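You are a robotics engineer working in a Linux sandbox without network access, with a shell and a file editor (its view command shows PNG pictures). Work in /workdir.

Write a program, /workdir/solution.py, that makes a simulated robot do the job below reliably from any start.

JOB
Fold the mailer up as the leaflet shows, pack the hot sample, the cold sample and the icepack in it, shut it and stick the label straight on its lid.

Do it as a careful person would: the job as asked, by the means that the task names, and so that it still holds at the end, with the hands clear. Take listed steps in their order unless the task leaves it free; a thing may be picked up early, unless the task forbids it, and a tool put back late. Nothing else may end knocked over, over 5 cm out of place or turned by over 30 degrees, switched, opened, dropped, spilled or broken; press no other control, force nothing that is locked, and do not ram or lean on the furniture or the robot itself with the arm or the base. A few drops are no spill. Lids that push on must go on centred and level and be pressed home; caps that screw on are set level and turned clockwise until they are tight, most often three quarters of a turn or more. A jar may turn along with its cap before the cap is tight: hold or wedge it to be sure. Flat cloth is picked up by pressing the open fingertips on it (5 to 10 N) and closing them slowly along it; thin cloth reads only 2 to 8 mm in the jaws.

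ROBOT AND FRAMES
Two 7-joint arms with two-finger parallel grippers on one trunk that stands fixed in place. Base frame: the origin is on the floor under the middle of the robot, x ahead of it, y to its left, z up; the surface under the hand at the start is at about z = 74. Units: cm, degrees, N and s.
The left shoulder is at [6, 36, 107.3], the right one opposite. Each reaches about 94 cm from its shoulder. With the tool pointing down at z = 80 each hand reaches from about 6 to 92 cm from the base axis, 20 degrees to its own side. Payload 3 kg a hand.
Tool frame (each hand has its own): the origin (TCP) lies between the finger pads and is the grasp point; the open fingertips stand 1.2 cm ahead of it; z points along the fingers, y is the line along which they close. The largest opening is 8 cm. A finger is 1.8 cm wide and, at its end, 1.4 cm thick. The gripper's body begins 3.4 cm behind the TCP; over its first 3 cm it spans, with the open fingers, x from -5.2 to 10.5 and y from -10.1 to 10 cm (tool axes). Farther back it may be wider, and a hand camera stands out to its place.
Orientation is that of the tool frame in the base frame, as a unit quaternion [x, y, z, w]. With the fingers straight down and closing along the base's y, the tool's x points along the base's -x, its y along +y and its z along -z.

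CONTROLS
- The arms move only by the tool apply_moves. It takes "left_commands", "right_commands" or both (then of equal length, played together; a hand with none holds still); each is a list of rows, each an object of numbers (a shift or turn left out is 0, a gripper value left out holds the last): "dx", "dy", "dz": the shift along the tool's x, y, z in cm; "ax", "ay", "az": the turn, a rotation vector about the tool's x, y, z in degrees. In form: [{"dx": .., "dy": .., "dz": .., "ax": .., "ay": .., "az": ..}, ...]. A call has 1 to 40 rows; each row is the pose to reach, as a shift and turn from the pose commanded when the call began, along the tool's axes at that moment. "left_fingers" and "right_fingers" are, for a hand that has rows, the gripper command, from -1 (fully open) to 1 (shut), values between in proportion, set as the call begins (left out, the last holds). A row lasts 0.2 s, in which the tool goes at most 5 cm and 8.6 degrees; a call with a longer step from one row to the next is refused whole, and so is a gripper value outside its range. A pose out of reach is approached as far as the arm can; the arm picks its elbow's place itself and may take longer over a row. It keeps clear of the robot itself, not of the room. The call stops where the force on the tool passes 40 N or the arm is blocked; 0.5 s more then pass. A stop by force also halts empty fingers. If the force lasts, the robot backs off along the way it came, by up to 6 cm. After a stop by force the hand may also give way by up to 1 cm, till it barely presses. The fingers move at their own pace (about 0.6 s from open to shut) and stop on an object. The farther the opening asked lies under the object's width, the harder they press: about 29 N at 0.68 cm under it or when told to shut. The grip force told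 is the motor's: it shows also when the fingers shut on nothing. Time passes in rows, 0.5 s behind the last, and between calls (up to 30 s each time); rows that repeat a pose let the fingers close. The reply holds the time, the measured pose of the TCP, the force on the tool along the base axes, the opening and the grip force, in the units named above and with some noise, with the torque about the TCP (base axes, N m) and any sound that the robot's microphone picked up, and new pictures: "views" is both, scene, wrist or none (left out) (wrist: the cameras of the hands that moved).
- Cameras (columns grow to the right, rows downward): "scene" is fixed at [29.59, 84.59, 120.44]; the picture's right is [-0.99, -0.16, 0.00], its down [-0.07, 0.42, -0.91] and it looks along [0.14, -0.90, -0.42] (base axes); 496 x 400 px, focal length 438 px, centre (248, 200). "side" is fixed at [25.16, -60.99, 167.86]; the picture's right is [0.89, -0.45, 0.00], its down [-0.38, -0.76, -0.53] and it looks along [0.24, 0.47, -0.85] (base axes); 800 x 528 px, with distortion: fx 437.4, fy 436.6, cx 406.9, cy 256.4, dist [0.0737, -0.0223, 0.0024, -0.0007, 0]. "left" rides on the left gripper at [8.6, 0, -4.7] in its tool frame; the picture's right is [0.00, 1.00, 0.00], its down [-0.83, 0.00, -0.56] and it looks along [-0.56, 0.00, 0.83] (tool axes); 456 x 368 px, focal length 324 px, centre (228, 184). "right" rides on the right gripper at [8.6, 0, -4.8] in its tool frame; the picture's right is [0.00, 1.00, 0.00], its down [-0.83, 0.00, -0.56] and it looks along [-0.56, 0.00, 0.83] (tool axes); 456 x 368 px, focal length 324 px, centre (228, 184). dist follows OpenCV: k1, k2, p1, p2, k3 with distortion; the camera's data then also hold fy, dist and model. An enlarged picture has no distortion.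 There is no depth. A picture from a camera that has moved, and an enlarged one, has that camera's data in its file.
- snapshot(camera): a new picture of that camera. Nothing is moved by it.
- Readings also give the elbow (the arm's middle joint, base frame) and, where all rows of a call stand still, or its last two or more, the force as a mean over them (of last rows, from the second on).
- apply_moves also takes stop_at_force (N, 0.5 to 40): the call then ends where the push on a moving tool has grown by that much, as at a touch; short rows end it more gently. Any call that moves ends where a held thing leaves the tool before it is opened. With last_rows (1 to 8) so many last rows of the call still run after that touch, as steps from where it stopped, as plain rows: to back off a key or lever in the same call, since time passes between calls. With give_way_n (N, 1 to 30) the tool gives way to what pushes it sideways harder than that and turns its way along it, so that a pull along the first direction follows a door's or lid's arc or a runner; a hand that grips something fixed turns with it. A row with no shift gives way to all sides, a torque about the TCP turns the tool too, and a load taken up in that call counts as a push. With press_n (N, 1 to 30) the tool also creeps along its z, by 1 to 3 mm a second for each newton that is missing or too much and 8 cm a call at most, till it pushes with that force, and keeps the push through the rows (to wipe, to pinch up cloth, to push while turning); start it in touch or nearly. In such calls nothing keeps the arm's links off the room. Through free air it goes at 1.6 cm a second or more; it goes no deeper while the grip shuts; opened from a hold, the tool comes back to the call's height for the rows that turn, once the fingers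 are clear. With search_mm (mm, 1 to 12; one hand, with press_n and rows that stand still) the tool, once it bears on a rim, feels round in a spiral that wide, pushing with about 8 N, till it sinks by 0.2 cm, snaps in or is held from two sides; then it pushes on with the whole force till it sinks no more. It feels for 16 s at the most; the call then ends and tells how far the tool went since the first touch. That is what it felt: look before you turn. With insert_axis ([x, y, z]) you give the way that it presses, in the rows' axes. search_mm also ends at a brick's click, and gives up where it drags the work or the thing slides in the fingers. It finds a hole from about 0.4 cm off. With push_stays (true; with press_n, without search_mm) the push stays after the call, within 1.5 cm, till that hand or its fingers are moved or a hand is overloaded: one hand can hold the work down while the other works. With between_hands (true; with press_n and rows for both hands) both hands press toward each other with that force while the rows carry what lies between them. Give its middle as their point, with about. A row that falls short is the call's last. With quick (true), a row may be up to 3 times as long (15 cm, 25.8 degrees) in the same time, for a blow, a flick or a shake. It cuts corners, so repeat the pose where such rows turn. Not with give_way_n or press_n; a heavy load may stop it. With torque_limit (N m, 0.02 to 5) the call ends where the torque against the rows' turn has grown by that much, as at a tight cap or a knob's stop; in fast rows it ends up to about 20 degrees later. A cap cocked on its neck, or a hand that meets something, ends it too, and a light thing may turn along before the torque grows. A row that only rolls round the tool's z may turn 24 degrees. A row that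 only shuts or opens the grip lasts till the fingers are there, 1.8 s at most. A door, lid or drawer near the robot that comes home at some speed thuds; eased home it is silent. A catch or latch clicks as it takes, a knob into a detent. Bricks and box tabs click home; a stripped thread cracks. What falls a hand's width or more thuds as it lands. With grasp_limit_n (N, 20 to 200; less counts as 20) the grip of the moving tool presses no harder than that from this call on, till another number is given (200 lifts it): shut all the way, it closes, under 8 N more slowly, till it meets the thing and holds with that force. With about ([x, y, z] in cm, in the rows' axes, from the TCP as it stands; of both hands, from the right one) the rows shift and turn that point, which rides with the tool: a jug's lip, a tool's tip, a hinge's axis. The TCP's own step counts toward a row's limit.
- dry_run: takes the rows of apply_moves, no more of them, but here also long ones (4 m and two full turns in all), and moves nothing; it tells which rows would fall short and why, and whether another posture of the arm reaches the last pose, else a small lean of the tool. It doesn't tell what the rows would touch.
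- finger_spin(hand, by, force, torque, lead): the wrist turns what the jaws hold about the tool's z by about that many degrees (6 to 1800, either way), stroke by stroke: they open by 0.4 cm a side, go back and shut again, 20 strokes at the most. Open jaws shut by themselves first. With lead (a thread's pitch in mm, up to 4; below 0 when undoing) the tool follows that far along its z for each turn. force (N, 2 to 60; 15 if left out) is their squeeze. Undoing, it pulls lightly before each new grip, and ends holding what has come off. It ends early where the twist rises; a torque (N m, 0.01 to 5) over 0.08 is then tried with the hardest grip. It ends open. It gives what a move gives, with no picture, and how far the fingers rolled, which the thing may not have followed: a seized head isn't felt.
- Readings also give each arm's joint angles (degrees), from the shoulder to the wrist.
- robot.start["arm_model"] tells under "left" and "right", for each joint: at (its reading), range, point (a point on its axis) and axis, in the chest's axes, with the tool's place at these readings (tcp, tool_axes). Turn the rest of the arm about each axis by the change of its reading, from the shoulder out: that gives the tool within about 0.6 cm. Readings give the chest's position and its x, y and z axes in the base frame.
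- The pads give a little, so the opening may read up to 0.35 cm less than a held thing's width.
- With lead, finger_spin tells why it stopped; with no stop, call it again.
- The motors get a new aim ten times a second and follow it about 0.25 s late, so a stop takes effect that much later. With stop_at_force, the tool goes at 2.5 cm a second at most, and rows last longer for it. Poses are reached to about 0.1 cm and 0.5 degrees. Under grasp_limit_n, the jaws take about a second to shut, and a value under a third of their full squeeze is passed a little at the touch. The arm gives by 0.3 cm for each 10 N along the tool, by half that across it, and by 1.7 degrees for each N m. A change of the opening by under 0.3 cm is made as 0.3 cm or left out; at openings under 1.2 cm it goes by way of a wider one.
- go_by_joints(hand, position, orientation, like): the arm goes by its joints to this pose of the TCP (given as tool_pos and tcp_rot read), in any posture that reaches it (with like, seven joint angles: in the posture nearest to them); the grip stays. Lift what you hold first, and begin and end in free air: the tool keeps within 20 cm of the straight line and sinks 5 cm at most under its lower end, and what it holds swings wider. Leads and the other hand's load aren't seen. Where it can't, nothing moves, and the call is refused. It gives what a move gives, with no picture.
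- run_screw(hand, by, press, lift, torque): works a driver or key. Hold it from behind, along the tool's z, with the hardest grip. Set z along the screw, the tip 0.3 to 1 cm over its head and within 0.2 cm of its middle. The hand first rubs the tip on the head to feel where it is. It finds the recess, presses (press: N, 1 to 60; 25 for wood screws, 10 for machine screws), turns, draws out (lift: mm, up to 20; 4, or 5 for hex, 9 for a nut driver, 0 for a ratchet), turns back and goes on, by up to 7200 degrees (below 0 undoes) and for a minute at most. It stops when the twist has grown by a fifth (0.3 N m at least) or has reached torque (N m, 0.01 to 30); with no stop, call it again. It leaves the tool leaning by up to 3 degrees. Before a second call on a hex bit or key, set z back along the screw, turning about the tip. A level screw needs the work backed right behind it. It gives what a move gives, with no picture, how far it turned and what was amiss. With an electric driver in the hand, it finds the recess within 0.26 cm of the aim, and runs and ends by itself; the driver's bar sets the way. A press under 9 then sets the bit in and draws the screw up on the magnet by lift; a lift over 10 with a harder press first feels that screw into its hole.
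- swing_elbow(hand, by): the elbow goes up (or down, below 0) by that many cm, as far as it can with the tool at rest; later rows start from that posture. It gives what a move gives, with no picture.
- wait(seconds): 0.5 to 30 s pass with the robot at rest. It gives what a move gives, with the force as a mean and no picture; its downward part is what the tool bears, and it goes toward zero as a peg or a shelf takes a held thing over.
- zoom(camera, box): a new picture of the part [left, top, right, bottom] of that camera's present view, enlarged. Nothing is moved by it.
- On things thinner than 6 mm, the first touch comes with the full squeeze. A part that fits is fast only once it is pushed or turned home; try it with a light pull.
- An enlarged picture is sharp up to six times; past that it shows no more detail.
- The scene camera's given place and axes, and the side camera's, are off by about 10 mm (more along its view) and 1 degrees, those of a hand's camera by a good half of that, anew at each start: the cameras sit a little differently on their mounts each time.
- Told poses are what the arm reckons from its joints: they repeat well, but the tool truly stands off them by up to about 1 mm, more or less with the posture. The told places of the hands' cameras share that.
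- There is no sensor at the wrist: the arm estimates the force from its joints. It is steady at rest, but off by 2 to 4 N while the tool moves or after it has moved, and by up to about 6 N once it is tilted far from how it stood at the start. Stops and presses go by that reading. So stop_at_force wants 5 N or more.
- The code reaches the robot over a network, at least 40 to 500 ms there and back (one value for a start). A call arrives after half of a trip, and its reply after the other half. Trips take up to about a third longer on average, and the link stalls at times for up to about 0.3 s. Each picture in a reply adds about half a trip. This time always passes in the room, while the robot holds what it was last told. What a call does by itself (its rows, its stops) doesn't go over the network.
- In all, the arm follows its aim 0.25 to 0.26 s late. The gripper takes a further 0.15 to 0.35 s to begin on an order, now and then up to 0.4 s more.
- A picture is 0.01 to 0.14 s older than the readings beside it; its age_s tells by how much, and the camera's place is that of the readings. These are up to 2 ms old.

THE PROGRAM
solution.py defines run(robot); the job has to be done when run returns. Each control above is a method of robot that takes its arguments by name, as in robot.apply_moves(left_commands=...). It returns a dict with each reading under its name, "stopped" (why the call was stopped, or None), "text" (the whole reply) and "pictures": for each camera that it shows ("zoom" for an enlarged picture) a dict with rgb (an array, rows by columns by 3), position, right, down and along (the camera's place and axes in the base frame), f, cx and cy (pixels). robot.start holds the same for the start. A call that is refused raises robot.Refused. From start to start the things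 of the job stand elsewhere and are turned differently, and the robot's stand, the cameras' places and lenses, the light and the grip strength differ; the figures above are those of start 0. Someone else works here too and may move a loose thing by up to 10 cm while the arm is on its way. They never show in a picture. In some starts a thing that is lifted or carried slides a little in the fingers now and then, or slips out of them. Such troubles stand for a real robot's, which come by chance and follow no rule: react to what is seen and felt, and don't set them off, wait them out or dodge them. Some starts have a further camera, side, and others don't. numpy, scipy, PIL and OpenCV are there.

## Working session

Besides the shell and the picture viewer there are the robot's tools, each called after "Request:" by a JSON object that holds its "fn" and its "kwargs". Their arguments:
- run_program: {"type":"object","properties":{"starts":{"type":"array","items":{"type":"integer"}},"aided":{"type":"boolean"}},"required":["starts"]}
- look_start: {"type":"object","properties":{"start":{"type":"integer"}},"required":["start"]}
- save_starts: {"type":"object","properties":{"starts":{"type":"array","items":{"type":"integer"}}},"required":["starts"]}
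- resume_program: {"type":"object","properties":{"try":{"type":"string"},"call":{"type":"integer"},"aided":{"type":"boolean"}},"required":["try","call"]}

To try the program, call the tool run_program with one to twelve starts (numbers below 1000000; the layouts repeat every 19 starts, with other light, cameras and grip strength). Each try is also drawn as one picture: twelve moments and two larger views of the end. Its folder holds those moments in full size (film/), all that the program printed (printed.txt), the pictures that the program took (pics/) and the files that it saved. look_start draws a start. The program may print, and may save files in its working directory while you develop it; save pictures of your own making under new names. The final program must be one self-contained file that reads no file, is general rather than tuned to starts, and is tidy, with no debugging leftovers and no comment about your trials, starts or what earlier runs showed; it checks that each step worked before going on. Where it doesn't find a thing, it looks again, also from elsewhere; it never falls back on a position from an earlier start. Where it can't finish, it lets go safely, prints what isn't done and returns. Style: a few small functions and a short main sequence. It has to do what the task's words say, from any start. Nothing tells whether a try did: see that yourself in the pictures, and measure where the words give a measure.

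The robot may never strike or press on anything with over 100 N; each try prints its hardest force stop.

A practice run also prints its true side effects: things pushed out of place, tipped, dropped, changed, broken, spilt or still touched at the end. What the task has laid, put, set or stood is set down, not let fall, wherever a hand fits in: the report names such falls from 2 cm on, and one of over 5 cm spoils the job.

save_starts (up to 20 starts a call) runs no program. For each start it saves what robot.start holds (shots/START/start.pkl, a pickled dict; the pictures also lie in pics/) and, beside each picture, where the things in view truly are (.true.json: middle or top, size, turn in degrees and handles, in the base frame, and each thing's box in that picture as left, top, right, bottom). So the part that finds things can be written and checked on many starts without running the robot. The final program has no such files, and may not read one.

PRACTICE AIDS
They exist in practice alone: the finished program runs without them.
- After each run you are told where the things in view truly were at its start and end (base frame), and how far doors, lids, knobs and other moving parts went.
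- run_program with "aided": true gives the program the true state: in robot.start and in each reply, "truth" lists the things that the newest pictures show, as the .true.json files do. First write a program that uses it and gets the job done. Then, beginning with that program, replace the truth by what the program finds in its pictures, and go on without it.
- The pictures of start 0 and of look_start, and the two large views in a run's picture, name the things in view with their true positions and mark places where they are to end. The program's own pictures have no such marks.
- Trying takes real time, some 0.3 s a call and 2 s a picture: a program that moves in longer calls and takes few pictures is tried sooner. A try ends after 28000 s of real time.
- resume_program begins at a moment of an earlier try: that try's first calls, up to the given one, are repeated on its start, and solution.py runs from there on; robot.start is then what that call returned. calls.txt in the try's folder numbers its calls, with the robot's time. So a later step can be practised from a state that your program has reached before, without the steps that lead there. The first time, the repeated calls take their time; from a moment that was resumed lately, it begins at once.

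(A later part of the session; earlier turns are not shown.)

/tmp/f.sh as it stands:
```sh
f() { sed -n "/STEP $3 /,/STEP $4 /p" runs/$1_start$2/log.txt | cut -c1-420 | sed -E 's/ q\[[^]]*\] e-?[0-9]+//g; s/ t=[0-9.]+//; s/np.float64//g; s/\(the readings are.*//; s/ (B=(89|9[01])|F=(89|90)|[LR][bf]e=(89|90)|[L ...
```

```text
truly, at the start (base frame, cm): mailer middle [48.7, -4.1, 74.1], turned -107.0 degrees; hot sample middle [54.5, 27.4, 75.2], turned 17.0 degrees; mailer inside top [49.1, -4.2, 74.3], turned -107.0 degrees; cold sample middle [52.0, 34.5, 75.2], turned 20.0 degrees; icepack middle [49.4, 41.6, 75.2], turned 23.0 degrees; label middle [58.7, -43.6, 81.5], turned -121.0 degrees; sample tray middle [52.0, 34.5, 74.4], turned 20.0 degrees; mailer back wall middle [57.4, -6.8, 74.1], turned to -0.0 degrees (shut 90.0, open 0.0); mailer lid middle [65.9, -9.4, 74.1], turned to -0.0 degrees (shut 90.0, open 0.0); mailer left inner wall middle [54.8, 15.4, 74.1], turned to 0.0 degrees (shut 90.0, open 0.0); mailer right back ear middle [53.5, -18.8, 74.1], turned to 0.0 degrees (shut 90.0, open 0.0); mailer right lid wing middle [62.5, -20.4, 74.1], turned to 0.0 degrees (shut 90.0, open 0.0); mailer left wall top middle [53.7, 12.1, 74.1], turned to 0.0 degrees (shut 90.0, open 0.0); mailer right outer wall middle [44.7, -17.0, 74.1], turned to -0.0 degrees (shut 90.0, open 0.0); mailer tuck flap middle [74.0, -11.9, 74.1], turned to -0.0 degrees (shut 90.0, open 0.0); mailer left back ear middle [61.0, 5.3, 74.1], turned to 0.0 degrees (shut 90.0, open 0.0)
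truly, at the end (base frame, cm): mailer middle [35.3, -0.7, 80.0], turned -81.0 degrees; hot sample middle [54.4, 27.5, 75.2], turned 16.0 degrees; cold sample middle [51.9, 34.5, 75.2], turned 19.0 degrees; icepack middle [49.4, 41.6, 75.2], turned 22.0 degrees; label middle [58.7, -43.6, 81.5], turned -121.0 degrees; mailer right front ear middle [39.8, -10.8, 83.6], turned to 75.5 degrees (shut 90.0, open 0.0); mailer right inner wall middle [42.2, -16.4, 80.2], turned to 1.3 degrees (shut 90.0, open 0.0); mailer front wall middle [38.1, -0.2, 86.1], turned to 89.0 degrees (shut 90.0, open 0.0); mailer right outer wall middle [37.7, -14.0, 80.1], turned to 6.3 degrees (shut 90.0, open 0.0); mailer right back ear middle [40.1, -10.9, 76.6], turned to 71.6 degrees (shut 90.0, open 0.0); mailer left outer wall middle [36.8, 10.0, 80.2], turned to 89.6 degrees (shut 90.0, open 0.0); mailer right wall top middle [38.8, -16.9, 80.1], turned to 82.7 degrees (shut 90.0, open 0.0); mailer right lid wing middle [49.2, -10.2, 74.2], turned to 0.5 degrees (shut 90.0, open 0.0); mailer left lid wing middle [45.7, 12.6, 74.2], turned to 0.3 degrees (shut 90.0, open 0.0); mailer lid middle [47.4, 1.2, 74.2], turned to 0.1 degrees (shut 90.0, open 0.0); mailer tuck flap middle [55.8, 2.5, 74.2], turned to -0.0 degrees (shut 90.0, open 0.0)
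truly, parts that move: mailer back wall turns from 90 (shut) to 0 (open) degrees: -0 at the start, -0 to 138 on the way, 87.7 at the end; mailer lid turns from 90 (shut) to 0 (open) degrees: -0 at the start, -0.1 to 4.7 on the way, 0.1 at the end; mailer left inner wall turns from 90 (shut) to 0 (open) degrees: 0 at the start, 0 to 109.8 on the way, 98.8 at the end; mailer right back ear turns from 90 (shut) to 0 (open) degrees: 0 at the start, 0 to 142 on the way, 71.6 at the end; mailer right lid wing turns from 90 (shut) to 0 (open) degrees: 0 at the start, 0 to 0.5 on the way, 0.5 at the end; mailer left wall top turns from 90 (shut) to 0 (open) degrees: 0 at the start, 0 to 99.4 on the way, 80.5 at the end; mailer right outer wall turns from 90 (shut) to 0 (open) degrees: -0 at the start, -0.7 to 25.5 on the way, 6.3 at the end; mailer tuck flap turns from 90 (shut) to 0 (open) degrees: -0 at the start, -0 to 2.6 on the way, -0 at the end
FAILED roll in the right side Trouble("the side wall's tabs did not click home")

start 6: the program ran to its end; ended at 460 s after 223 calls; force stops 0; side effects: sample box lid is still touched; sample box right dust is still touched; sample box left dust is still touched; picture: runs/098_start6/film.png
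truly, at the start (base frame, cm): mailer middle [49.0, -3.7, 74.1], turned -80.0 degrees; hot sample middle [56.5, 39.3, 75.2], turned 96.0 degrees; mailer inside top [49.4, -3.6, 74.3], turned -80.0 degrees; cold sample middle [49.1, 38.2, 75.2], turned 99.0 degrees; icepack middle [41.7, 37.1, 75.2], turned 102.0 degrees; label middle [63.1, -39.0, 81.5], turned -88.0 degrees; mailer right back ear middle [59.9, -14.6, 74.1], turned to 0.0 degrees (shut 90.0, open 0.0); sample tray middle [49.1, 38.2, 74.4], turned 99.0 degrees; mailer right lid wing middle [68.7, -12.0, 74.1], turned to 0.0 degrees (shut 90.0, open 0.0); mailer right outer wall middle [51.3, -17.0, 74.1], turned to -0.0 degrees (shut 90.0, open 0.0); mailer right wall top middle [51.9, -20.4, 74.1], turned to 0.0 degrees (shut 90.0, open 0.0); mailer right inner wall middle [52.5, -23.8, 74.1], turned to 0.0 degrees (shut 90.0, open 0.0); mailer back wall middle [57.9, -2.2, 74.1], turned to -0.0 degrees (shut 90.0, open 0.0); mailer lid middle [66.7, -0.6, 74.1], turned to -0.0 degrees (shut 90.0, open 0.0); label feeder middle [66.4, -38.8, 77.7], turned -88.0 degrees; mailer right front ear middle [42.4, -17.7, 74.1], turned to -0.0 degrees (shut 90.0, open 0.0)
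truly, at the end (base frame, cm): mailer middle [47.1, -2.3, 74.1], turned -91.0 degrees; hot sample middle [47.3, -8.0, 75.1], turned 179.0 degrees; cold sample middle [47.5, -2.9, 75.1], turned 177.0 degrees; icepack middle [47.1, 2.9, 75.1], turned 180.0 degrees; label middle [63.1, -39.0, 81.5], turned -88.0 degrees; mailer right lid wing middle [53.5, -9.7, 86.4], turned to 148.4 degrees (shut 90.0, open 0.0); mailer left lid wing middle [53.2, 7.8, 86.6], turned to 63.1 degrees (shut 90.0, open 0.0); mailer lid middle [54.8, -2.5, 85.9], turned to -17.9 degrees (shut 90.0, open 0.0); mailer tuck flap middle [54.7, -2.5, 93.4], turned to 60.9 degrees (shut 90.0, open 0.0); mailer left wall top middle [47.4, 7.7, 80.5], turned to 83.9 degrees (shut 90.0, open 0.0); mailer left back ear middle [50.6, 7.7, 77.2], turned to 89.5 degrees (shut 90.0, open 0.0); mailer left outer wall middle [47.4, 8.1, 77.3], turned to 89.6 degrees (shut 90.0, open 0.0); mailer right inner wall middle [46.9, -11.9, 77.4], turned to 95.5 degrees (shut 90.0, open 0.0); mailer back wall middle [53.0, -2.4, 77.3], turned to 89.6 degrees (shut 90.0, open 0.0); mailer left inner wall middle [47.3, 7.4, 77.4], turned to 95.4 degrees (shut 90.0, open 0.0); mailer right outer wall middle [46.8, -12.6, 77.3], turned to 89.6 degrees (shut 90.0, open 0.0)
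truly, parts that move: mailer right back ear turns from 90 (shut) to 0 (open) degrees: 0 at the start, 0 to 143.9 on the way, 89.5 at the end; mailer right lid wing turns from 90 (shut) to 0 (open) degrees: 0 at the start, -0.3 to 172 on the way, 148.4 at the end; mailer right outer wall turns from 90 (shut) to 0 (open) degrees: -0 at the start, -0.9 to 90.4 on the way, 89.6 at the end; mailer right wall top turns from 90 (shut) to 0 (open) degrees: 0 at the start, 0 to 98.5 on the way, 83.8 at the end; mailer right inner wall turns from 90 (shut) to 0 (open) degrees: 0 at the start, 0 to 108.5 on the way, 95.5 at the end; mailer back wall turns from 90 (shut) to 0 (open) degrees: -0 at the start, -0 to 137.8 on the way, 89.6 at the end; mailer lid turns from 90 (shut) to 0 (open) degrees: -0 at the start, -39.8 to 4.6 on the way, -17.9 at the end; mailer right front ear turns from 90 (shut) to 0 (open) degrees: -0 at the start, -0 to 147 on the way, 89.5 at the end
missed pack the icepack the fingers did not get hold of the icepack
FAILED crease the wings Trouble('a wing is not folded onto the lid')

start 8: the program ran to its end; ended at 233 s after 134 calls; force stops 0; side effects: sample box front is still touched; picture: runs/098_start8/film.png
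truly, at the start (base frame, cm): mailer middle [41.1, 2.6, 74.1], turned -116.0 degrees; hot sample middle [59.9, 36.3, 75.2], turned 69.0 degrees; mailer inside top [41.5, 2.4, 74.3], turned -116.0 degrees; cold sample middle [52.8, 38.7, 75.2], turned 72.0 degrees; icepack middle [45.7, 41.1, 75.2], turned 75.0 degrees; label middle [53.0, -35.6, 81.5], turned -83.0 degrees; mailer back wall middle [49.3, -1.3, 74.1], turned to -0.0 degrees (shut 90.0, open 0.0); mailer lid middle [57.3, -5.2, 74.1], turned to -0.0 degrees (shut 90.0, open 0.0); mailer right back ear middle [43.7, -12.6, 74.1], turned to 0.0 degrees (shut 90.0, open 0.0); mailer right lid wing middle [52.4, -15.6, 74.1], turned to 0.0 degrees (shut 90.0, open 0.0); mailer left inner wall middle [50.0, 21.0, 74.1], turned to 0.0 degrees (shut 90.0, open 0.0); mailer left front ear middle [38.6, 17.8, 74.1], turned to -0.0 degrees (shut 90.0, open 0.0); mailer right outer wall middle [35.3, -9.6, 74.1], turned to -0.0 degrees (shut 90.0, open 0.0); mailer left wall top middle [48.5, 17.9, 74.1], turned to 0.0 degrees (shut 90.0, open 0.0); sample tray middle [52.8, 38.7, 74.4], turned 72.0 degrees; mailer left back ear middle [54.7, 10.1, 74.1], turned to 0.0 degrees (shut 90.0, open 0.0)
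truly, at the end (base frame, cm): mailer middle [35.8, 1.1, 80.6], turned -96.0 degrees; hot sample middle [59.9, 36.3, 75.2], turned 69.0 degrees; mailer inside top [35.9, 1.1, 80.2], turned -96.0 degrees; cold sample middle [52.8, 38.7, 75.2], turned 72.0 degrees; icepack middle [45.7, 41.1, 75.2], turned 75.0 degrees; label middle [53.0, -35.6, 81.5], turned -83.0 degrees; mailer left front ear middle [40.0, 10.6, 84.4], turned to 89.5 degrees (shut 90.0, open 0.0); mailer right front ear middle [37.8, -10.3, 83.9], turned to 67.3 degrees (shut 90.0, open 0.0); mailer left outer wall middle [40.1, 11.1, 80.9], turned to 89.6 degrees (shut 90.0, open 0.0); mailer front wall middle [38.9, 0.6, 86.7], turned to 86.4 degrees (shut 90.0, open 0.0); mailer right outer wall middle [34.4, -12.3, 80.1], turned to 1.7 degrees (shut 90.0, open 0.0); mailer right back ear middle [37.6, -9.8, 76.8], turned to 72.2 degrees (shut 90.0, open 0.0); mailer right inner wall middle [37.0, -18.0, 79.9], turned to 1.0 degrees (shut 90.0, open 0.0); mailer right wall top middle [34.5, -15.7, 80.0], turned to 51.1 degrees (shut 90.0, open 0.0); mailer left lid wing middle [49.1, 11.5, 75.1], turned to 0.4 degrees (shut 90.0, open 0.0); mailer right lid wing middle [46.6, -11.4, 74.3], turned to 0.1 degrees (shut 90.0, open 0.0)
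truly, parts that move: mailer back wall turns from 90 (shut) to 0 (open) degrees: -0 at the start, -0 to 138 on the way, 90.1 at the end; mailer lid turns from 90 (shut) to 0 (open) degrees: -0 at the start, -0.1 to 5.1 on the way, -0 at the end; mailer right back ear turns from 90 (shut) to 0 (open) degrees: 0 at the start, 0 to 143.6 on the way, 72.2 at the end; mailer right lid wing turns from 90 (shut) to 0 (open) degrees: 0 at the start, 0 to 0.3 on the way, 0.1 at the end; mailer left inner wall turns from 90 (shut) to 0 (open) degrees: 0 at the start, 0 to 108.3 on the way, 98.3 at the end; mailer left front ear turns from 90 (shut) to 0 (open) degrees: -0 at the start, -0 to 154.9 on the way, 89.5 at the end; mailer right outer wall turns from 90 (shut) to 0 (open) degrees: -0 at the start, -11.3 to 26.9 on the way, 1.7 at the end; mailer left wall top turns from 90 (shut) to 0 (open) degrees: 0 at the start, 0 to 99.2 on the way, 81 at the end
FAILED roll in the right side Trouble("the side wall's tabs did not click home")

start 9: the program ran to its end; ended at 393 s after 215 calls; force stops 1, the hardest at 40 N; side effects: sample box lid is still touched; sample box right dust is still touched; picture: runs/098_start9/film.png
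truly, at the start (base frame, cm): mailer middle [40.4, 1.6, 74.1], turned -109.0 degrees; hot sample middle [52.0, 47.3, 75.2], turned -161.0 degrees; mailer inside top [40.7, 1.4, 74.3], turned -109.0 degrees; cold sample middle [54.8, 40.3, 75.2], turned -158.0 degrees; icepack middle [57.5, 33.3, 75.2], turned -155.0 degrees; label middle [48.4, -36.0, 81.5], turned -92.0 degrees; sample tray middle [54.8, 40.3, 74.4], turned -158.0 degrees; sample box leaflet middle [80.8, -0.2, 87.3], turned -89.0 degrees; mailer left inner wall middle [47.2, 20.8, 74.1], turned to 0.0 degrees (shut 90.0, open 0.0); mailer tuck flap middle [65.3, -7.3, 74.1], turned to -0.0 degrees (shut 90.0, open 0.0); mailer left wall top middle [46.0, 17.6, 74.1], turned to 0.0 degrees (shut 90.0, open 0.0); mailer lid middle [57.3, -4.4, 74.1], turned to -0.0 degrees (shut 90.0, open 0.0); mailer right lid wing middle [53.5, -15.3, 74.1], turned to 0.0 degrees (shut 90.0, open 0.0); mailer left outer wall middle [44.9, 14.3, 74.1], turned to -0.0 degrees (shut 90.0, open 0.0); mailer left front ear middle [36.2, 16.4, 74.1], turned to -0.0 degrees (shut 90.0, open 0.0); mailer left lid wing middle [61.2, 6.4, 74.1], turned to 0.0 degrees (shut 90.0, open 0.0)
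truly, at the end (base frame, cm): mailer middle [47.6, -1.8, 74.2], turned -95.0 degrees; hot sample middle [47.5, -7.3, 75.3], turned 176.0 degrees; mailer inside top [48.0, -1.9, 74.4], turned -95.0 degrees; cold sample middle [47.5, -2.3, 75.2], turned 175.0 degrees; icepack middle [48.1, 3.1, 75.2], turned -6.0 degrees; label middle [48.4, -36.0, 81.5], turned -92.0 degrees; mailer right lid wing middle [53.6, -9.4, 86.5], turned to 149.7 degrees (shut 90.0, open 0.0); mailer left lid wing middle [55.2, 8.9, 86.3], turned to 29.4 degrees (shut 90.0, open 0.0); mailer lid middle [55.3, -2.4, 86.0], turned to -16.9 degrees (shut 90.0, open 0.0); mailer tuck flap middle [55.1, -2.3, 93.5], turned to 60.2 degrees (shut 90.0, open 0.0); mailer left wall top middle [48.5, 8.2, 80.5], turned to 90.1 degrees (shut 90.0, open 0.0); mailer right wall top middle [46.8, -11.8, 80.7], turned to 85.2 degrees (shut 90.0, open 0.0); mailer left back ear middle [51.8, 7.9, 77.2], turned to 89.5 degrees (shut 90.0, open 0.0); mailer left outer wall middle [48.6, 8.5, 77.3], turned to 89.6 degrees (shut 90.0, open 0.0); mailer right inner wall middle [46.8, -11.4, 77.6], turned to 94.1 degrees (shut 90.0, open 0.0); mailer back wall middle [53.6, -2.3, 77.4], turned to 89.5 degrees (shut 90.0, open 0.0)
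truly, parts that move: mailer left inner wall turns from 90 (shut) to 0 (open) degrees: 0 at the start, 0 to 105.7 on the way, 89.2 at the end; mailer tuck flap turns from 90 (shut) to 0 (open) degrees: -0 at the start, -0 to 118.8 on the way, 60.2 at the end; mailer left wall top turns from 90 (shut) to 0 (open) degrees: 0 at the start, 0 to 99.4 on the way, 90.1 at the end; mailer lid turns from 90 (shut) to 0 (open) degrees: -0 at the start, -40.4 to 4.6 on the way, -16.9 at the end; mailer right lid wing turns from 90 (shut) to 0 (open) degrees: 0 at the start, 0 to 172 on the way, 149.7 at the end; mailer left outer wall turns from 90 (shut) to 0 (open) degrees: -0 at the start, -3.4 to 90.4 on the way, 89.6 at the end; mailer left front ear turns from 90 (shut) to 0 (open) degrees: -0 at the start, -0 to 151.1 on the way, 89.5 at the end; mailer left lid wing turns from 90 (shut) to 0 (open) degrees: 0 at the start, -0.3 to 62.4 on the way, 29.4 at the end
FAILED crease the wings Trouble('a wing is not folded onto the lid')

start 13: the program ran to its end; ended at 252 s after 143 calls; force stops 0; side effects: sample box front is still touched; sample box right front ear is still touched; picture: runs/098_start13/film.png
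truly, at the start (base frame, cm): mailer middle [52.7, -5.1, 74.1], turned -69.0 degrees; hot sample middle [59.3, 24.1, 75.2], turned 35.0 degrees; mailer inside top [53.1, -5.0, 74.3], turned -69.0 degrees; cold sample middle [54.7, 30.0, 75.2], turned 38.0 degrees; icepack middle [50.1, 35.9, 75.2], turned 41.0 degrees; label middle [62.8, -41.4, 81.5], turned -98.0 degrees; mailer right front ear middle [48.9, -20.1, 74.1], turned to -0.0 degrees (shut 90.0, open 0.0); mailer right outer wall middle [57.5, -17.8, 74.1], turned to -0.0 degrees (shut 90.0, open 0.0); mailer front wall middle [44.3, -8.4, 74.1], turned to 0.0 degrees (shut 90.0, open 0.0); mailer right wall top middle [58.7, -21.0, 74.1], turned to 0.0 degrees (shut 90.0, open 0.0); mailer right inner wall middle [60.0, -24.2, 74.1], turned to 0.0 degrees (shut 90.0, open 0.0); mailer right back ear middle [65.5, -13.8, 74.1], turned to 0.0 degrees (shut 90.0, open 0.0); mailer back wall middle [61.2, -1.9, 74.1], turned to -0.0 degrees (shut 90.0, open 0.0); sample tray middle [54.7, 30.0, 74.4], turned 38.0 degrees; mailer left front ear middle [39.9, 3.5, 74.1], turned to -0.0 degrees (shut 90.0, open 0.0); mailer left outer wall middle [47.9, 7.5, 74.1], turned to -0.0 degrees (shut 90.0, open 0.0)
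truly, at the end (base frame, cm): mailer middle [38.4, -3.6, 81.4], turned -75.0 degrees; hot sample middle [59.3, 24.1, 75.2], turned 35.0 degrees; cold sample middle [54.7, 30.0, 75.2], turned 38.0 degrees; icepack middle [50.1, 35.9, 75.2], turned 41.0 degrees; label middle [62.8, -41.4, 81.5], turned -98.0 degrees; mailer right front ear middle [43.9, -12.6, 86.5], turned to 74.5 degrees (shut 90.0, open 0.0); mailer right back ear middle [44.4, -13.5, 79.7], turned to 72.1 degrees (shut 90.0, open 0.0); mailer right outer wall middle [41.5, -16.6, 83.2], turned to -8.0 degrees (shut 90.0, open 0.0); mailer left wall top middle [41.8, 7.7, 80.3], turned to 82.0 degrees (shut 90.0, open 0.0); mailer left front ear middle [38.5, 7.2, 83.5], turned to 89.5 degrees (shut 90.0, open 0.0); mailer front wall middle [40.8, -2.0, 87.5], turned to 87.3 degrees (shut 90.0, open 0.0); mailer right wall top middle [42.2, -19.8, 83.7], turned to 58.7 degrees (shut 90.0, open 0.0); mailer right inner wall middle [45.4, -21.1, 84.1], turned to 1.1 degrees (shut 90.0, open 0.0); mailer left outer wall middle [38.7, 7.1, 80.1], turned to 89.6 degrees (shut 90.0, open 0.0); mailer right lid wing middle [53.6, -12.0, 77.8], turned to 0.1 degrees (shut 90.0, open 0.0); mailer left lid wing middle [47.5, 10.0, 74.6], turned to 0.2 degrees (shut 90.0, open 0.0)
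truly, parts that move: mailer right front ear turns from 90 (shut) to 0 (open) degrees: -0 at the start, -0 to 146.5 on the way, 74.5 at the end; mailer right outer wall turns from 90 (shut) to 0 (open) degrees: -0 at the start, -24.8 to 25.5 on the way, -8 at the end; mailer front wall turns from 90 (shut) to 0 (open) degrees: 0 at the start, 0 to 92.4 on the way, 87.3 at the end; mailer right wall top turns from 90 (shut) to 0 (open) degrees: 0 at the start, 0 to 111.6 on the way, 58.7 at the end; mailer right inner wall turns from 90 (shut) to 0 (open) degrees: 0 at the start, 0 to 9.9 on the way, 1.1 at the end; mailer right back ear turns from 90 (shut) to 0 (open) degrees: 0 at the start, 0 to 143.6 on the way, 72.1 at the end; mailer back wall turns from 90 (shut) to 0 (open) degrees: -0 at the start, -0 to 138.1 on the way, 90.1 at the end; mailer left front ear turns from 90 (shut) to 0 (open) degrees: -0 at the start, -0 to 152.2 on the way, 89.5 at the end
FAILED roll in the right side Trouble("the side wall's tabs did not click home")

start 14: the program ran to its end; ended at 445 s after 215 calls; force stops 0; side effects: sample box lid is still touched; sample box right dust is still touched; sample box left dust is still touched; picture: runs/098_start14/film.png
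truly, at the start (base frame, cm): mailer middle [40.0, -7.4, 74.1], turned -104.0 degrees; hot sample middle [43.0, 31.6, 75.2], turned -134.0 degrees; mailer inside top [40.4, -7.5, 74.3], turned -104.0 degrees; cold sample middle [48.6, 26.7, 75.2], turned -131.0 degrees; icepack middle [54.3, 21.7, 75.2], turned -128.0 degrees; label middle [53.4, -43.9, 81.5], turned -106.0 degrees; sample tray middle [48.6, 26.7, 74.4], turned -131.0 degrees; mailer left inner wall middle [45.1, 12.3, 74.1], turned to 0.0 degrees (shut 90.0, open 0.0); mailer right lid wing middle [54.5, -23.1, 74.1], turned to 0.0 degrees (shut 90.0, open 0.0); mailer right back ear middle [45.5, -21.9, 74.1], turned to 0.0 degrees (shut 90.0, open 0.0); mailer left wall top middle [44.2, 9.0, 74.1], turned to 0.0 degrees (shut 90.0, open 0.0); mailer lid middle [57.4, -11.9, 74.1], turned to -0.0 degrees (shut 90.0, open 0.0); mailer back wall middle [48.8, -9.7, 74.1], turned to -0.0 degrees (shut 90.0, open 0.0); mailer tuck flap middle [65.6, -14.1, 74.1], turned to -0.0 degrees (shut 90.0, open 0.0); mailer left outer wall middle [43.3, 5.6, 74.1], turned to -0.0 degrees (shut 90.0, open 0.0); mailer right outer wall middle [36.6, -20.5, 74.1], turned to -0.0 degrees (shut 90.0, open 0.0)
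truly, at the end (base frame, cm): mailer middle [47.1, -7.2, 74.1], turned -92.0 degrees; hot sample middle [46.9, -12.9, 75.1], turned -1.0 degrees; mailer inside top [47.5, -7.2, 74.3], turned -92.0 degrees; cold sample middle [47.0, -7.9, 75.1], turned -1.0 degrees; icepack middle [46.8, -2.1, 75.1], turned -2.0 degrees; label middle [53.4, -43.9, 81.5], turned -106.0 degrees; mailer right lid wing middle [53.5, -14.6, 86.4], turned to 148.0 degrees (shut 90.0, open 0.0); mailer left lid wing middle [53.2, 2.8, 86.6], turned to 65.9 degrees (shut 90.0, open 0.0); mailer lid middle [54.9, -7.5, 85.9], turned to -17.4 degrees (shut 90.0, open 0.0); mailer tuck flap middle [54.7, -7.5, 93.4], turned to 60.4 degrees (shut 90.0, open 0.0); mailer left wall top middle [47.5, 2.8, 80.5], turned to 82.4 degrees (shut 90.0, open 0.0); mailer right wall top middle [46.8, -17.2, 80.5], turned to 82.7 degrees (shut 90.0, open 0.0); mailer left back ear middle [50.8, 2.7, 77.2], turned to 89.5 degrees (shut 90.0, open 0.0); mailer left outer wall middle [47.5, 3.1, 77.3], turned to 89.6 degrees (shut 90.0, open 0.0); mailer left inner wall middle [47.5, 2.4, 77.4], turned to 96.9 degrees (shut 90.0, open 0.0); mailer right inner wall middle [46.8, -16.8, 77.4], turned to 96.6 degrees (shut 90.0, open 0.0)
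truly, parts that move: mailer left inner wall turns from 90 (shut) to 0 (open) degrees: 0 at the start, 0 to 105.3 on the way, 96.9 at the end; mailer right lid wing turns from 90 (shut) to 0 (open) degrees: 0 at the start, 0 to 172 on the way, 148 at the end; mailer right back ear turns from 90 (shut) to 0 (open) degrees: 0 at the start, 0 to 142.5 on the way, 89.5 at the end; mailer left wall top turns from 90 (shut) to 0 (open) degrees: 0 at the start, 0 to 99.4 on the way, 82.4 at the end; mailer lid turns from 90 (shut) to 0 (open) degrees: -0 at the start, -39.9 to 4.4 on the way, -17.4 at the end; mailer back wall turns from 90 (shut) to 0 (open) degrees: -0 at the start, -0 to 138.3 on the way, 89.5 at the end; mailer tuck flap turns from 90 (shut) to 0 (open) degrees: -0 at the start, -0 to 118.6 on the way, 60.4 at the end; mailer left outer wall turns from 90 (shut) to 0 (open) degrees: -0 at the start, -3.4 to 90.4 on the way, 89.6 at the end
FAILED crease the wings Trouble('a wing is not folded onto the lid')

start 15: the program ran to its end; ended at 224 s after 130 calls; force stops 0; side effects: none; picture: runs/098_start15/film.png
truly, at the start (base frame, cm): mailer middle [43.7, 0.5, 74.1], turned -111.0 degrees; hot sample middle [45.9, 49.1, 75.2], turned -140.0 degrees; mailer inside top [44.1, 0.3, 74.3], turned -111.0 degrees; cold sample middle [51.0, 43.6, 75.2], turned -137.0 degrees; icepack middle [56.2, 38.2, 75.2], turned -134.0 degrees; label middle [54.4, -31.8, 81.5], turned -115.0 degrees; sample tray middle [51.0, 43.6, 74.4], turned -137.0 degrees; mailer lid middle [60.4, -6.0, 74.1], turned to -0.0 degrees (shut 90.0, open 0.0); mailer tuck flap middle [68.4, -9.0, 74.1], turned to -0.0 degrees (shut 90.0, open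 0.0); sample box leaflet middle [87.0, 4.5, 87.3], turned -86.0 degrees; mailer left lid wing middle [64.6, 4.8, 74.1], turned to 0.0 degrees (shut 90.0, open 0.0); mailer back wall middle [52.1, -2.8, 74.1], turned to -0.0 degrees (shut 90.0, open 0.0); mailer right lid wing middle [56.4, -16.7, 74.1], turned to 0.0 degrees (shut 90.0, open 0.0); mailer left back ear middle [56.5, 9.1, 74.1], turned to 0.0 degrees (shut 90.0, open 0.0); mailer right back ear middle [47.5, -14.5, 74.1], turned to 0.0 degrees (shut 90.0, open 0.0); mailer left inner wall middle [51.0, 19.5, 74.1], turned to 0.0 degrees (shut 90.0, open 0.0)
truly, at the end (base frame, cm): mailer middle [35.4, -0.8, 80.0], turned -81.0 degrees; hot sample middle [45.9, 49.1, 75.2], turned -140.0 degrees; cold sample middle [51.0, 43.6, 75.2], turned -137.0 degrees; icepack middle [56.2, 38.2, 75.2], turned -134.0 degrees; label middle [54.4, -31.8, 81.5], turned -115.0 degrees; mailer right front ear middle [39.9, -10.8, 83.6], turned to 75.2 degrees (shut 90.0, open 0.0); mailer right inner wall middle [42.4, -16.2, 80.2], turned to 1.3 degrees (shut 90.0, open 0.0); mailer left front ear middle [36.7, 9.6, 83.5], turned to 89.5 degrees (shut 90.0, open 0.0); mailer front wall middle [38.2, -0.3, 86.2], turned to 88.2 degrees (shut 90.0, open 0.0); mailer right outer wall middle [37.8, -14.0, 80.1], turned to 7.1 degrees (shut 90.0, open 0.0); mailer right back ear middle [40.2, -10.9, 76.6], turned to 71.9 degrees (shut 90.0, open 0.0); mailer left outer wall middle [36.9, 9.9, 80.2], turned to 89.6 degrees (shut 90.0, open 0.0); mailer right wall top middle [39.0, -17.0, 80.1], turned to 86.4 degrees (shut 90.0, open 0.0); mailer right lid wing middle [49.3, -10.3, 74.2], turned to 0.7 degrees (shut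 90.0, open 0.0); mailer left lid wing middle [45.8, 12.5, 74.2], turned to 0.2 degrees (shut 90.0, open 0.0); mailer lid middle [47.5, 1.1, 74.2], turned to -0.0 degrees (shut 90.0, open 0.0)
truly, parts that move: mailer lid turns from 90 (shut) to 0 (open) degrees: -0 at the start, -0.2 to 5 on the way, -0 at the end; mailer tuck flap turns from 90 (shut) to 0 (open) degrees: -0 at the start, -0 to 0.7 on the way, -0 at the end; mailer left lid wing turns from 90 (shut) to 0 (open) degrees: 0 at the start, -0.2 to 0.2 on the way, 0.2 at the end; mailer back wall turns from 90 (shut) to 0 (open) degrees: -0 at the start, -0 to 138 on the way, 87.7 at the end; mailer right lid wing turns from 90 (shut) to 0 (open) degrees: 0 at the start, 0 to 0.7 on the way, 0.7 at the end; mailer left back ear turns from 90 (shut) to 0 (open) degrees: 0 at the start, -0.3 to 152.2 on the way, 89.5 at the end; mailer right back ear turns from 90 (shut) to 0 (open) degrees: 0 at the start, 0 to 143.1 on the way, 71.9 at the end; mailer left inner wall turns from 90 (shut) to 0 (open) degrees: 0 at the start, 0 to 109.3 on the way, 97.4 at the end
FAILED roll in the right side Trouble("the side wall's tabs did not click home")

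start 16: the program ran to its end; ended at 387 s after 213 calls; force stops 0; side effects: sample box lid is still touched; sample box right dust is still touched; sample box left dust is still touched; picture: runs/098_start16/film.png
truly, at the start (base frame, cm): mailer middle [38.5, -7.3, 74.1], turned -88.0 degrees; hot sample middle [56.5, 29.9, 75.2], turned 12.0 degrees; mailer inside top [38.9, -7.3, 74.3], turned -88.0 degrees; cold sample middle [54.6, 37.1, 75.2], turned 15.0 degrees; icepack middle [52.7, 44.4, 75.2], turned 18.0 degrees; label middle [46.2, -41.2, 81.5], turned -115.0 degrees; sample box leaflet middle [80.9, -15.8, 87.3], turned -105.0 degrees; sample tray middle [54.6, 37.1, 74.4], turned 15.0 degrees; mailer tuck flap middle [65.0, -6.6, 74.1], turned to -0.0 degrees (shut 90.0, open 0.0); mailer right lid wing middle [56.8, -18.4, 74.1], turned to 0.0 degrees (shut 90.0, open 0.0); mailer lid middle [56.4, -6.8, 74.1], turned to -0.0 degrees (shut 90.0, open 0.0); mailer right back ear middle [47.8, -19.7, 74.1], turned to 0.0 degrees (shut 90.0, open 0.0); mailer left inner wall middle [38.0, 13.1, 74.1], turned to 0.0 degrees (shut 90.0, open 0.0); mailer back wall middle [47.6, -7.1, 74.1], turned to -0.0 degrees (shut 90.0, open 0.0); mailer left wall top middle [38.1, 9.7, 74.1], turned to 0.0 degrees (shut 90.0, open 0.0); mailer left back ear middle [47.1, 5.5, 74.1], turned to 0.0 degrees (shut 90.0, open 0.0)
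truly, at the end (base frame, cm): mailer middle [48.0, -2.7, 74.5], turned -92.0 degrees; hot sample middle [48.1, -8.2, 75.5], turned -2.0 degrees; mailer inside top [48.4, -2.7, 74.6], turned -92.0 degrees; cold sample middle [48.2, -3.2, 75.5], turned -1.0 degrees; icepack middle [47.9, 2.3, 75.4], turned -1.0 degrees; label middle [46.2, -41.2, 81.5], turned -115.0 degrees; mailer right lid wing middle [53.9, -10.0, 87.0], turned to 152.5 degrees (shut 90.0, open 0.0); mailer left lid wing middle [53.5, 7.6, 87.2], turned to 59.9 degrees (shut 90.0, open 0.0); mailer lid middle [55.2, -2.9, 86.6], turned to -18.0 degrees (shut 90.0, open 0.0); mailer tuck flap middle [54.7, -2.8, 94.1], turned to 60.4 degrees (shut 90.0, open 0.0); mailer left wall top middle [48.0, 7.4, 80.8], turned to 83.7 degrees (shut 90.0, open 0.0); mailer right wall top middle [47.4, -12.7, 80.8], turned to 82.8 degrees (shut 90.0, open 0.0); mailer back wall middle [53.8, -2.8, 77.9], turned to 89.5 degrees (shut 90.0, open 0.0); mailer left outer wall middle [48.1, 7.7, 77.6], turned to 89.6 degrees (shut 90.0, open 0.0); mailer left inner wall middle [48.1, 7.0, 77.7], turned to 95.6 degrees (shut 90.0, open 0.0); mailer right inner wall middle [47.6, -12.3, 77.7], turned to 96.5 degrees (shut 90.0, open 0.0)
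truly, parts that move: mailer tuck flap turns from 90 (shut) to 0 (open) degrees: -0 at the start, -0.5 to 118.7 on the way, 60.4 at the end; mailer right lid wing turns from 90 (shut) to 0 (open) degrees: 0 at the start, -0.1 to 172 on the way, 152.5 at the end; mailer lid turns from 90 (shut) to 0 (open) degrees: -0 at the start, -40.2 to 4.8 on the way, -18 at the end; mailer right back ear turns from 90 (shut) to 0 (open) degrees: 0 at the start, 0 to 144.9 on the way, 89.5 at the end; mailer left inner wall turns from 90 (shut) to 0 (open) degrees: 0 at the start, 0 to 107.2 on the way, 95.6 at the end; mailer back wall turns from 90 (shut) to 0 (open) degrees: -0 at the start, -0 to 138.2 on the way, 89.5 at the end; mailer left wall top turns from 90 (shut) to 0 (open) degrees: 0 at the start, 0 to 99.4 on the way, 83.7 at the end; mailer left back ear turns from 90 (shut) to 0 (open) degrees: 0 at the start, -0.4 to 150.8 on the way, 89.5 at the end
FAILED crease the wings Trouble('a wing is not folded onto the lid')

start 17: the program ran to its end; ended at 399 s after 219 calls; force stops 3, the hardest at 44 N; side effects: sample box right dust is still touched; picture: runs/098_start17/film.png
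truly, at the start (base frame, cm): mailer middle [47.1, -7.4, 74.1], turned -76.0 degrees; hot sample middle [48.4, 36.2, 75.2], turned -140.0 degrees; mailer inside top [47.5, -7.3, 74.3], turned -76.0 degrees; cold sample middle [53.5, 30.7, 75.2], turned -137.0 degrees; icepack middle [58.6, 25.2, 75.2], turned -134.0 degrees; label middle [53.2, -39.8, 81.5], turned -81.0 degrees; sample tray middle [53.5, 30.7, 74.4], turned -137.0 degrees; mailer right back ear middle [58.8, -17.5, 74.1], turned to 0.0 degrees (shut 90.0, open 0.0); mailer left inner wall middle [42.2, 12.4, 74.1], turned to 0.0 degrees (shut 90.0, open 0.0); mailer right lid wing middle [67.3, -14.3, 74.1], turned to 0.0 degrees (shut 90.0, open 0.0); mailer right wall top middle [51.2, -23.9, 74.1], turned to 0.0 degrees (shut 90.0, open 0.0); mailer right inner wall middle [52.0, -27.2, 74.1], turned to 0.0 degrees (shut 90.0, open 0.0); mailer left wall top middle [43.0, 9.1, 74.1], turned to 0.0 degrees (shut 90.0, open 0.0); mailer right outer wall middle [50.3, -20.5, 74.1], turned to -0.0 degrees (shut 90.0, open 0.0); label feeder middle [56.4, -39.3, 77.7], turned -81.0 degrees; mailer left back ear middle [52.7, 7.0, 74.1], turned to 0.0 degrees (shut 90.0, open 0.0)
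truly, at the end (base frame, cm): mailer middle [47.1, -2.4, 74.1], turned -93.0 degrees; hot sample middle [47.0, -7.9, 75.1], turned -2.0 degrees; mailer inside top [47.5, -2.4, 74.3], turned -93.0 degrees; cold sample middle [47.2, -2.9, 75.1], turned -3.0 degrees; icepack middle [47.2, 2.7, 75.1], turned -2.0 degrees; label middle [53.2, -39.8, 81.5], turned -81.0 degrees; mailer left lid wing middle [54.6, 8.6, 86.2], turned to 23.2 degrees (shut 90.0, open 0.0); mailer right lid wing middle [52.5, -11.2, 86.7], turned to 106.6 degrees (shut 90.0, open 0.0); mailer lid middle [54.9, -2.8, 85.9], turned to -18.7 degrees (shut 90.0, open 0.0); mailer tuck flap middle [55.0, -2.8, 93.4], turned to 59.6 degrees (shut 90.0, open 0.0); mailer right wall top middle [46.6, -12.4, 80.5], turned to 89.9 degrees (shut 90.0, open 0.0); mailer left wall top middle [47.6, 7.6, 80.4], turned to 91.7 degrees (shut 90.0, open 0.0); mailer right back ear middle [49.9, -12.5, 77.2], turned to 89.5 degrees (shut 90.0, open 0.0); mailer right inner wall middle [46.7, -12.0, 77.4], turned to 89.4 degrees (shut 90.0, open 0.0); mailer right outer wall middle [46.6, -12.7, 77.3], turned to 89.6 degrees (shut 90.0, open 0.0); mailer left outer wall middle [47.6, 7.9, 77.3], turned to 89.6 degrees (shut 90.0, open 0.0)
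truly, parts that move: mailer right back ear turns from 90 (shut) to 0 (open) degrees: 0 at the start, 0 to 147 on the way, 89.5 at the end; mailer left inner wall turns from 90 (shut) to 0 (open) degrees: 0 at the start, 0 to 107.5 on the way, 87.7 at the end; mailer right lid wing turns from 90 (shut) to 0 (open) degrees: 0 at the start, -0.1 to 172 on the way, 106.6 at the end; mailer right wall top turns from 90 (shut) to 0 (open) degrees: 0 at the start, 0 to 99.3 on the way, 89.9 at the end; mailer right inner wall turns from 90 (shut) to 0 (open) degrees: 0 at the start, 0 to 103.1 on the way, 89.4 at the end; mailer left wall top turns from 90 (shut) to 0 (open) degrees: 0 at the start, 0 to 99.3 on the way, 91.7 at the end; mailer right outer wall turns from 90 (shut) to 0 (open) degrees: -0 at the start, -0.9 to 90.4 on the way, 89.6 at the end; mailer left back ear turns from 90 (shut) to 0 (open) degrees: 0 at the start, -0.1 to 149.3 on the way, 89.5 at the end
FAILED crease the wings Trouble('stopped in row 2 (left hand): the force on the tool passed its limit at 44 N (the readings are from after the stop); the commanded pose is no
```

```bash
cd /workdir; . /tmp/f.sh; f 098 15 3 5 | cut -c1-200 | sed -n '1,8p;22,42p'; echo; f 098 16 4 5 | cut -c1-200 | sed -n '1,15p'
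```

```text
STEP 3 fold in the left ears call=61 box[0.2 0.2 0.1] -1.0 tilt0 B=60 F=83 Lfe=77 Rbe=72 Rfe=75 ((28.75), (42.0), (0.0))
64 regroup:225 L* F[1, 1, 0] o0.0/22 R F[-2, -2, 8] o0.29/28 B=60 F=83 Lfe=77 Rbe=72 Rfe=75 box[0.2 0.2 0.1] -1.0 tilt0  
65 lay_on_back:765 L F[-1, 2, 0] o0.0/22 R* F[0, -3, -2] o0.29/28 Rbe=72 Rfe=75 box[-5.   0.3 -0. ] 0.0 tilt89  
66 lay_on_back:766 L F[-1, 2, 1] o0.0/22 R* F[3, -3, 2] o0.29/29 B=87 F=92 Rbe=72 Rfe=75 box[-6.7  0.4 -0. ] 0.0 tilt87  
67 swing_flap_over:798 L F[0, 1, 1] o0.0/22 R* F[0, -1, -1] o0.29/28 B=86 F=86 Rbe=72 Rfe=75 box[ 0.3  0.4 -0. ] 0.0 tilt86  
68 swing_flap_over:799 L* F[0, 1, 1] o7.62/0 R F[0, 0, 1] o0.29/28 B=86 F=86 Lfe=77 Rbe=72 Rfe=75 box[ 0.3  0.4 -0. ] 0.0 tilt86  
69 swing_flap_over:800 L* F[-2, 1, 0] o7.62/0 R F[2, -2, 2] o0.29/28 F=85 Lbe=85 Lfe=84 Liw=5 Low=58 Lwt=6 Rbe=72 Rfe=75 box[ 0.4  0.4 -0. ] -1.0 tilt86  
70 swing_flap_over:802 L* F[-1, 5, 2] o7.58/0 R* F[2, -4, 5] o0.29/28 F=86 Liw=8 Lwt=11 Rbe=72 Rfe=75 box[ 0.4  0.4 -0. ] -2.0 tilt88  
84 lock_flap:829 L* F[4, 15, 3] o1.28/28 R F[-3, -12, 9] o0.29/28 F=87 Rbe=72 Rfe=75 box[-0.2  0.  -0. ] 1.0 tilt89  
85 lock_flap:831 L* F[0, 1, 2] o2.98/0 R F[0, -6, 8] o0.29/28 F=87 Rbe=72 Rfe=75 box[-0.2  0.2 -0. ] 1.0 tilt89  
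86 lock_flap:832 L* F[-2, 0, 3] o2.98/0 R F[0, -6, 8] o0.32/28 F=87 Rbe=72 Rfe=75 box[-0.2  0.2 -0. ] 1.0 tilt89  
STEP 4 roll in the left side call=86 box[-0.2  0.2 -0. ] 1.0 tilt89 F=87 Rbe=72 Rfe=75 ((28.75), (35.0), (0.0))
  89 roll_right_side:849 L* F[2, 2, 1] o2.5/0 R F[0, -6, 8] o0.32/28 F=87 Rfe=75 box[-0.2  0.2 -0. ] 1.0 tilt89  
  90 roll_right_side:850 L F[2, 1, 1] o2.5/0 R* F[0, -3, 1] o0.29/28 F=88 Rfe=75 box[-0.2  0.2 -0. ] 1.0 tilt90  
91 take_hold:675 L* F[4, 2, -1] o2.5/0 R F[0, -2, 1] o0.29/28 F=88 Rfe=75 box[-0.2  0.3 -0. ] 1.0 tilt89  
92 take_hold:676 L* F[2, 1, 2] o2.5/0 R F[0, -2, 1] o0.29/28 F=88 Rfe=75 box[-0.2  0.3 -0. ] 1.0 tilt89  
93 take_hold:677 L* F[3, 2, 2] o2.5/0 R F[0, -2, 1] o0.29/28 F=88 Rfe=75 box[-0.2  0.3 -0. ] 1.0 tilt89  
94 pinch:218 L* F[1, 3, 1] o0.29/28 R F[0, -3, 4] o0.29/28 F=88 Rfe=75 box[-0.1  0.3  0.1] 1.0 tilt89  
95 let_go:682 L F[2, 2, 2] o0.29/28 R* F[1, -2, -2] o2.5/0 F=88 Rfe=75 box[ 0.   0.2 -0. ] 1.0 tilt88  
  96 roll_right_side:852 L F[1, 1, 2] o0.29/28 R* F[0, -2, -4] o2.5/0 F=88 Rfe=75 box[ 0.   0.2 -0. ] 1.0 tilt88  
97 regroup:225 L F[1, 2, 2] o0.29/28 R* F[0, 0, -1] o2.5/0 F=88 Rfe=75 box[ 0.   0.2 -0. ] 1.0 tilt88  
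98 swing_flap_over:798 L* F[1, 1, 6] o0.29/28 R F[0, 0, -1] o2.5/0 F=86 Rfe=75 box[-0.1  0.2 -0. ] 1.0 tilt87  
99 swing_flap_over:799 L F[1, 1, 6] o0.29/28 R* F[1, -1, 1] o7.62/0 F=86 box[ 0.   0.2 -0. ] 1.0 tilt87  
100 swing_flap_over:800 L F[4, 4, 10] o0.29/28 R* F[-1, -5, 1] o7.55/0 B=85 F=86 Rfe=76 Riw=10 Row=27 Rwt=58 box[ 0.8  0.  -0. ] 5.0 tilt85  
101 swing_flap_over:802 L* F[3, 1, 11] o0.29/28 R* F[0, 1, 0] o7.62/0 B=87 Rbe=72 Rfe=75 Riw=2 Row=10 Rwt=57 box[ 0.9 -0.1 -0. ] 6.0 tilt85  
102 swing_flap_over:803 L F[1, 5, 8] o0.29/28 R* F[0, -4, -2] o7.62/0 Rbe=102 Rfe=103 Riw=7 Row=12 Rwt=145 box[-0.2  0.6 -0. ] -2.0 tilt86  
103 squeeze_flap_in:809 L F[0, 2, 8] o0.29/28 R* F[1, -4, -4] o7.62/0 Rbe=92 Rfe=92 Riw=7 Row=6 Rwt=144 box[-0.3  0.6 -0. ] -3.0 tilt86  
104 squeeze_flap_in:812 L F[0, 2, 9] o0.29/28 R* F[2, -3, -4] o6.62/0 F=88 Rbe=88 Rfe=88 Riw=6 Row=4 Rwt=142 box[-0.3  0.6 -0. ] -3.0 tilt86  
105 squeeze_flap_in:812 L F[1, 2, 8] o0.29/28 R* F[2, -3, -1] o5.73/0 F=88 Riw=6 Row=6 Rwt=142 box[-0.3  0.6 -0. ] -3.0 tilt86  

STEP 4 roll in the left side call=86 box[-0.2  0.1 -0. ] 2.0 tilt89 F=87 Rbe=73 Rfe=74 ((23.5), (31.6), (4.0))
  89 roll_right_side:849 L* F[-1, 0, 0] o2.5/0 R F[-4, -2, 11] o0.28/32 F=87 Rfe=74 box[-0.2  0.1 -0. ] 2.0 tilt89  
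  90 roll_right_side:850 L F[-1, 2, -1] o2.5/0 R* F[-3, 2, 4] o0.28/32 Rfe=74 box[-0.1  0.1 -0. ] 2.0 tilt89  
91 take_hold:675 L* F[0, 1, 1] o2.5/0 R F[-3, 4, 4] o0.28/32 Rfe=74 box[-0.1  0.2 -0. ] 2.0 tilt89  
92 take_hold:676 L* F[0, 2, 0] o2.5/0 R F[-3, 4, 2] o0.28/31 Rfe=74 box[-0.1  0.2 -0. ] 1.0 tilt89  
93 take_hold:677 L* F[1, 1, -1] o2.5/0 R F[-3, 4, 2] o0.28/32 Rfe=74 box[-0.1  0.2 -0. ] 1.0 tilt89  
94 pinch:218 L* F[-1, 2, 0] o0.28/32 R F[-4, 3, 7] o0.28/31 F=88 Rfe=74 box[0.  0.2 0.1] 1.0 tilt88  
95 let_go:682 L F[0, 2, -1] o0.28/32 R* F[-2, 3, 0] o2.48/0 F=88 Rfe=74 box[ 0.1  0.2 -0. ] 1.0 tilt87  
  96 roll_right_side:852 L F[0, 2, -2] o0.28/32 R* F[-3, 4, -1] o2.48/0 F=88 Rfe=74 box[ 0.1  0.2 -0. ] 1.0 tilt87  
97 regroup:225 L F[1, 2, -1] o0.28/32 R* F[0, 0, 0] o2.48/0 F=88 Rfe=74 box[ 0.1  0.2 -0. ] 1.0 tilt87  
98 swing_flap_over:798 L* F[0, 4, 4] o0.28/32 R F[0, 0, 0] o2.48/0 F=87 Rfe=74 box[ 0.1  0.2 -0. ] 1.0 tilt86  
99 swing_flap_over:799 L F[-1, 0, 4] o0.28/32 R* F[-2, 1, 0] o7.62/0 F=86 box[ 0.1  0.2 -0. ] 1.0 tilt87  
100 swing_flap_over:800 L F[2, 3, 7] o0.28/32 R* F[-2, -5, 1] o7.54/0 B=86 F=86 Riw=10 Row=28 Rwt=56 box[ 0.8  0.  -0. ] 5.0 tilt86  
101 swing_flap_over:802 L* F[1, 3, 9] o0.28/32 R* F[-1, 1, 1] o7.6/0 B=87 Riw=3 Row=81 Rwt=33 box[ 0.6  0.  -0. ] 4.0 tilt85  
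102 swing_flap_over:803 L F[0, 4, 9] o0.28/32 R* F[1, 2, 0] o7.62/0 B=87 Riw=10 box[ 0.6  0.  -0. ] 4.0 tilt85  
```

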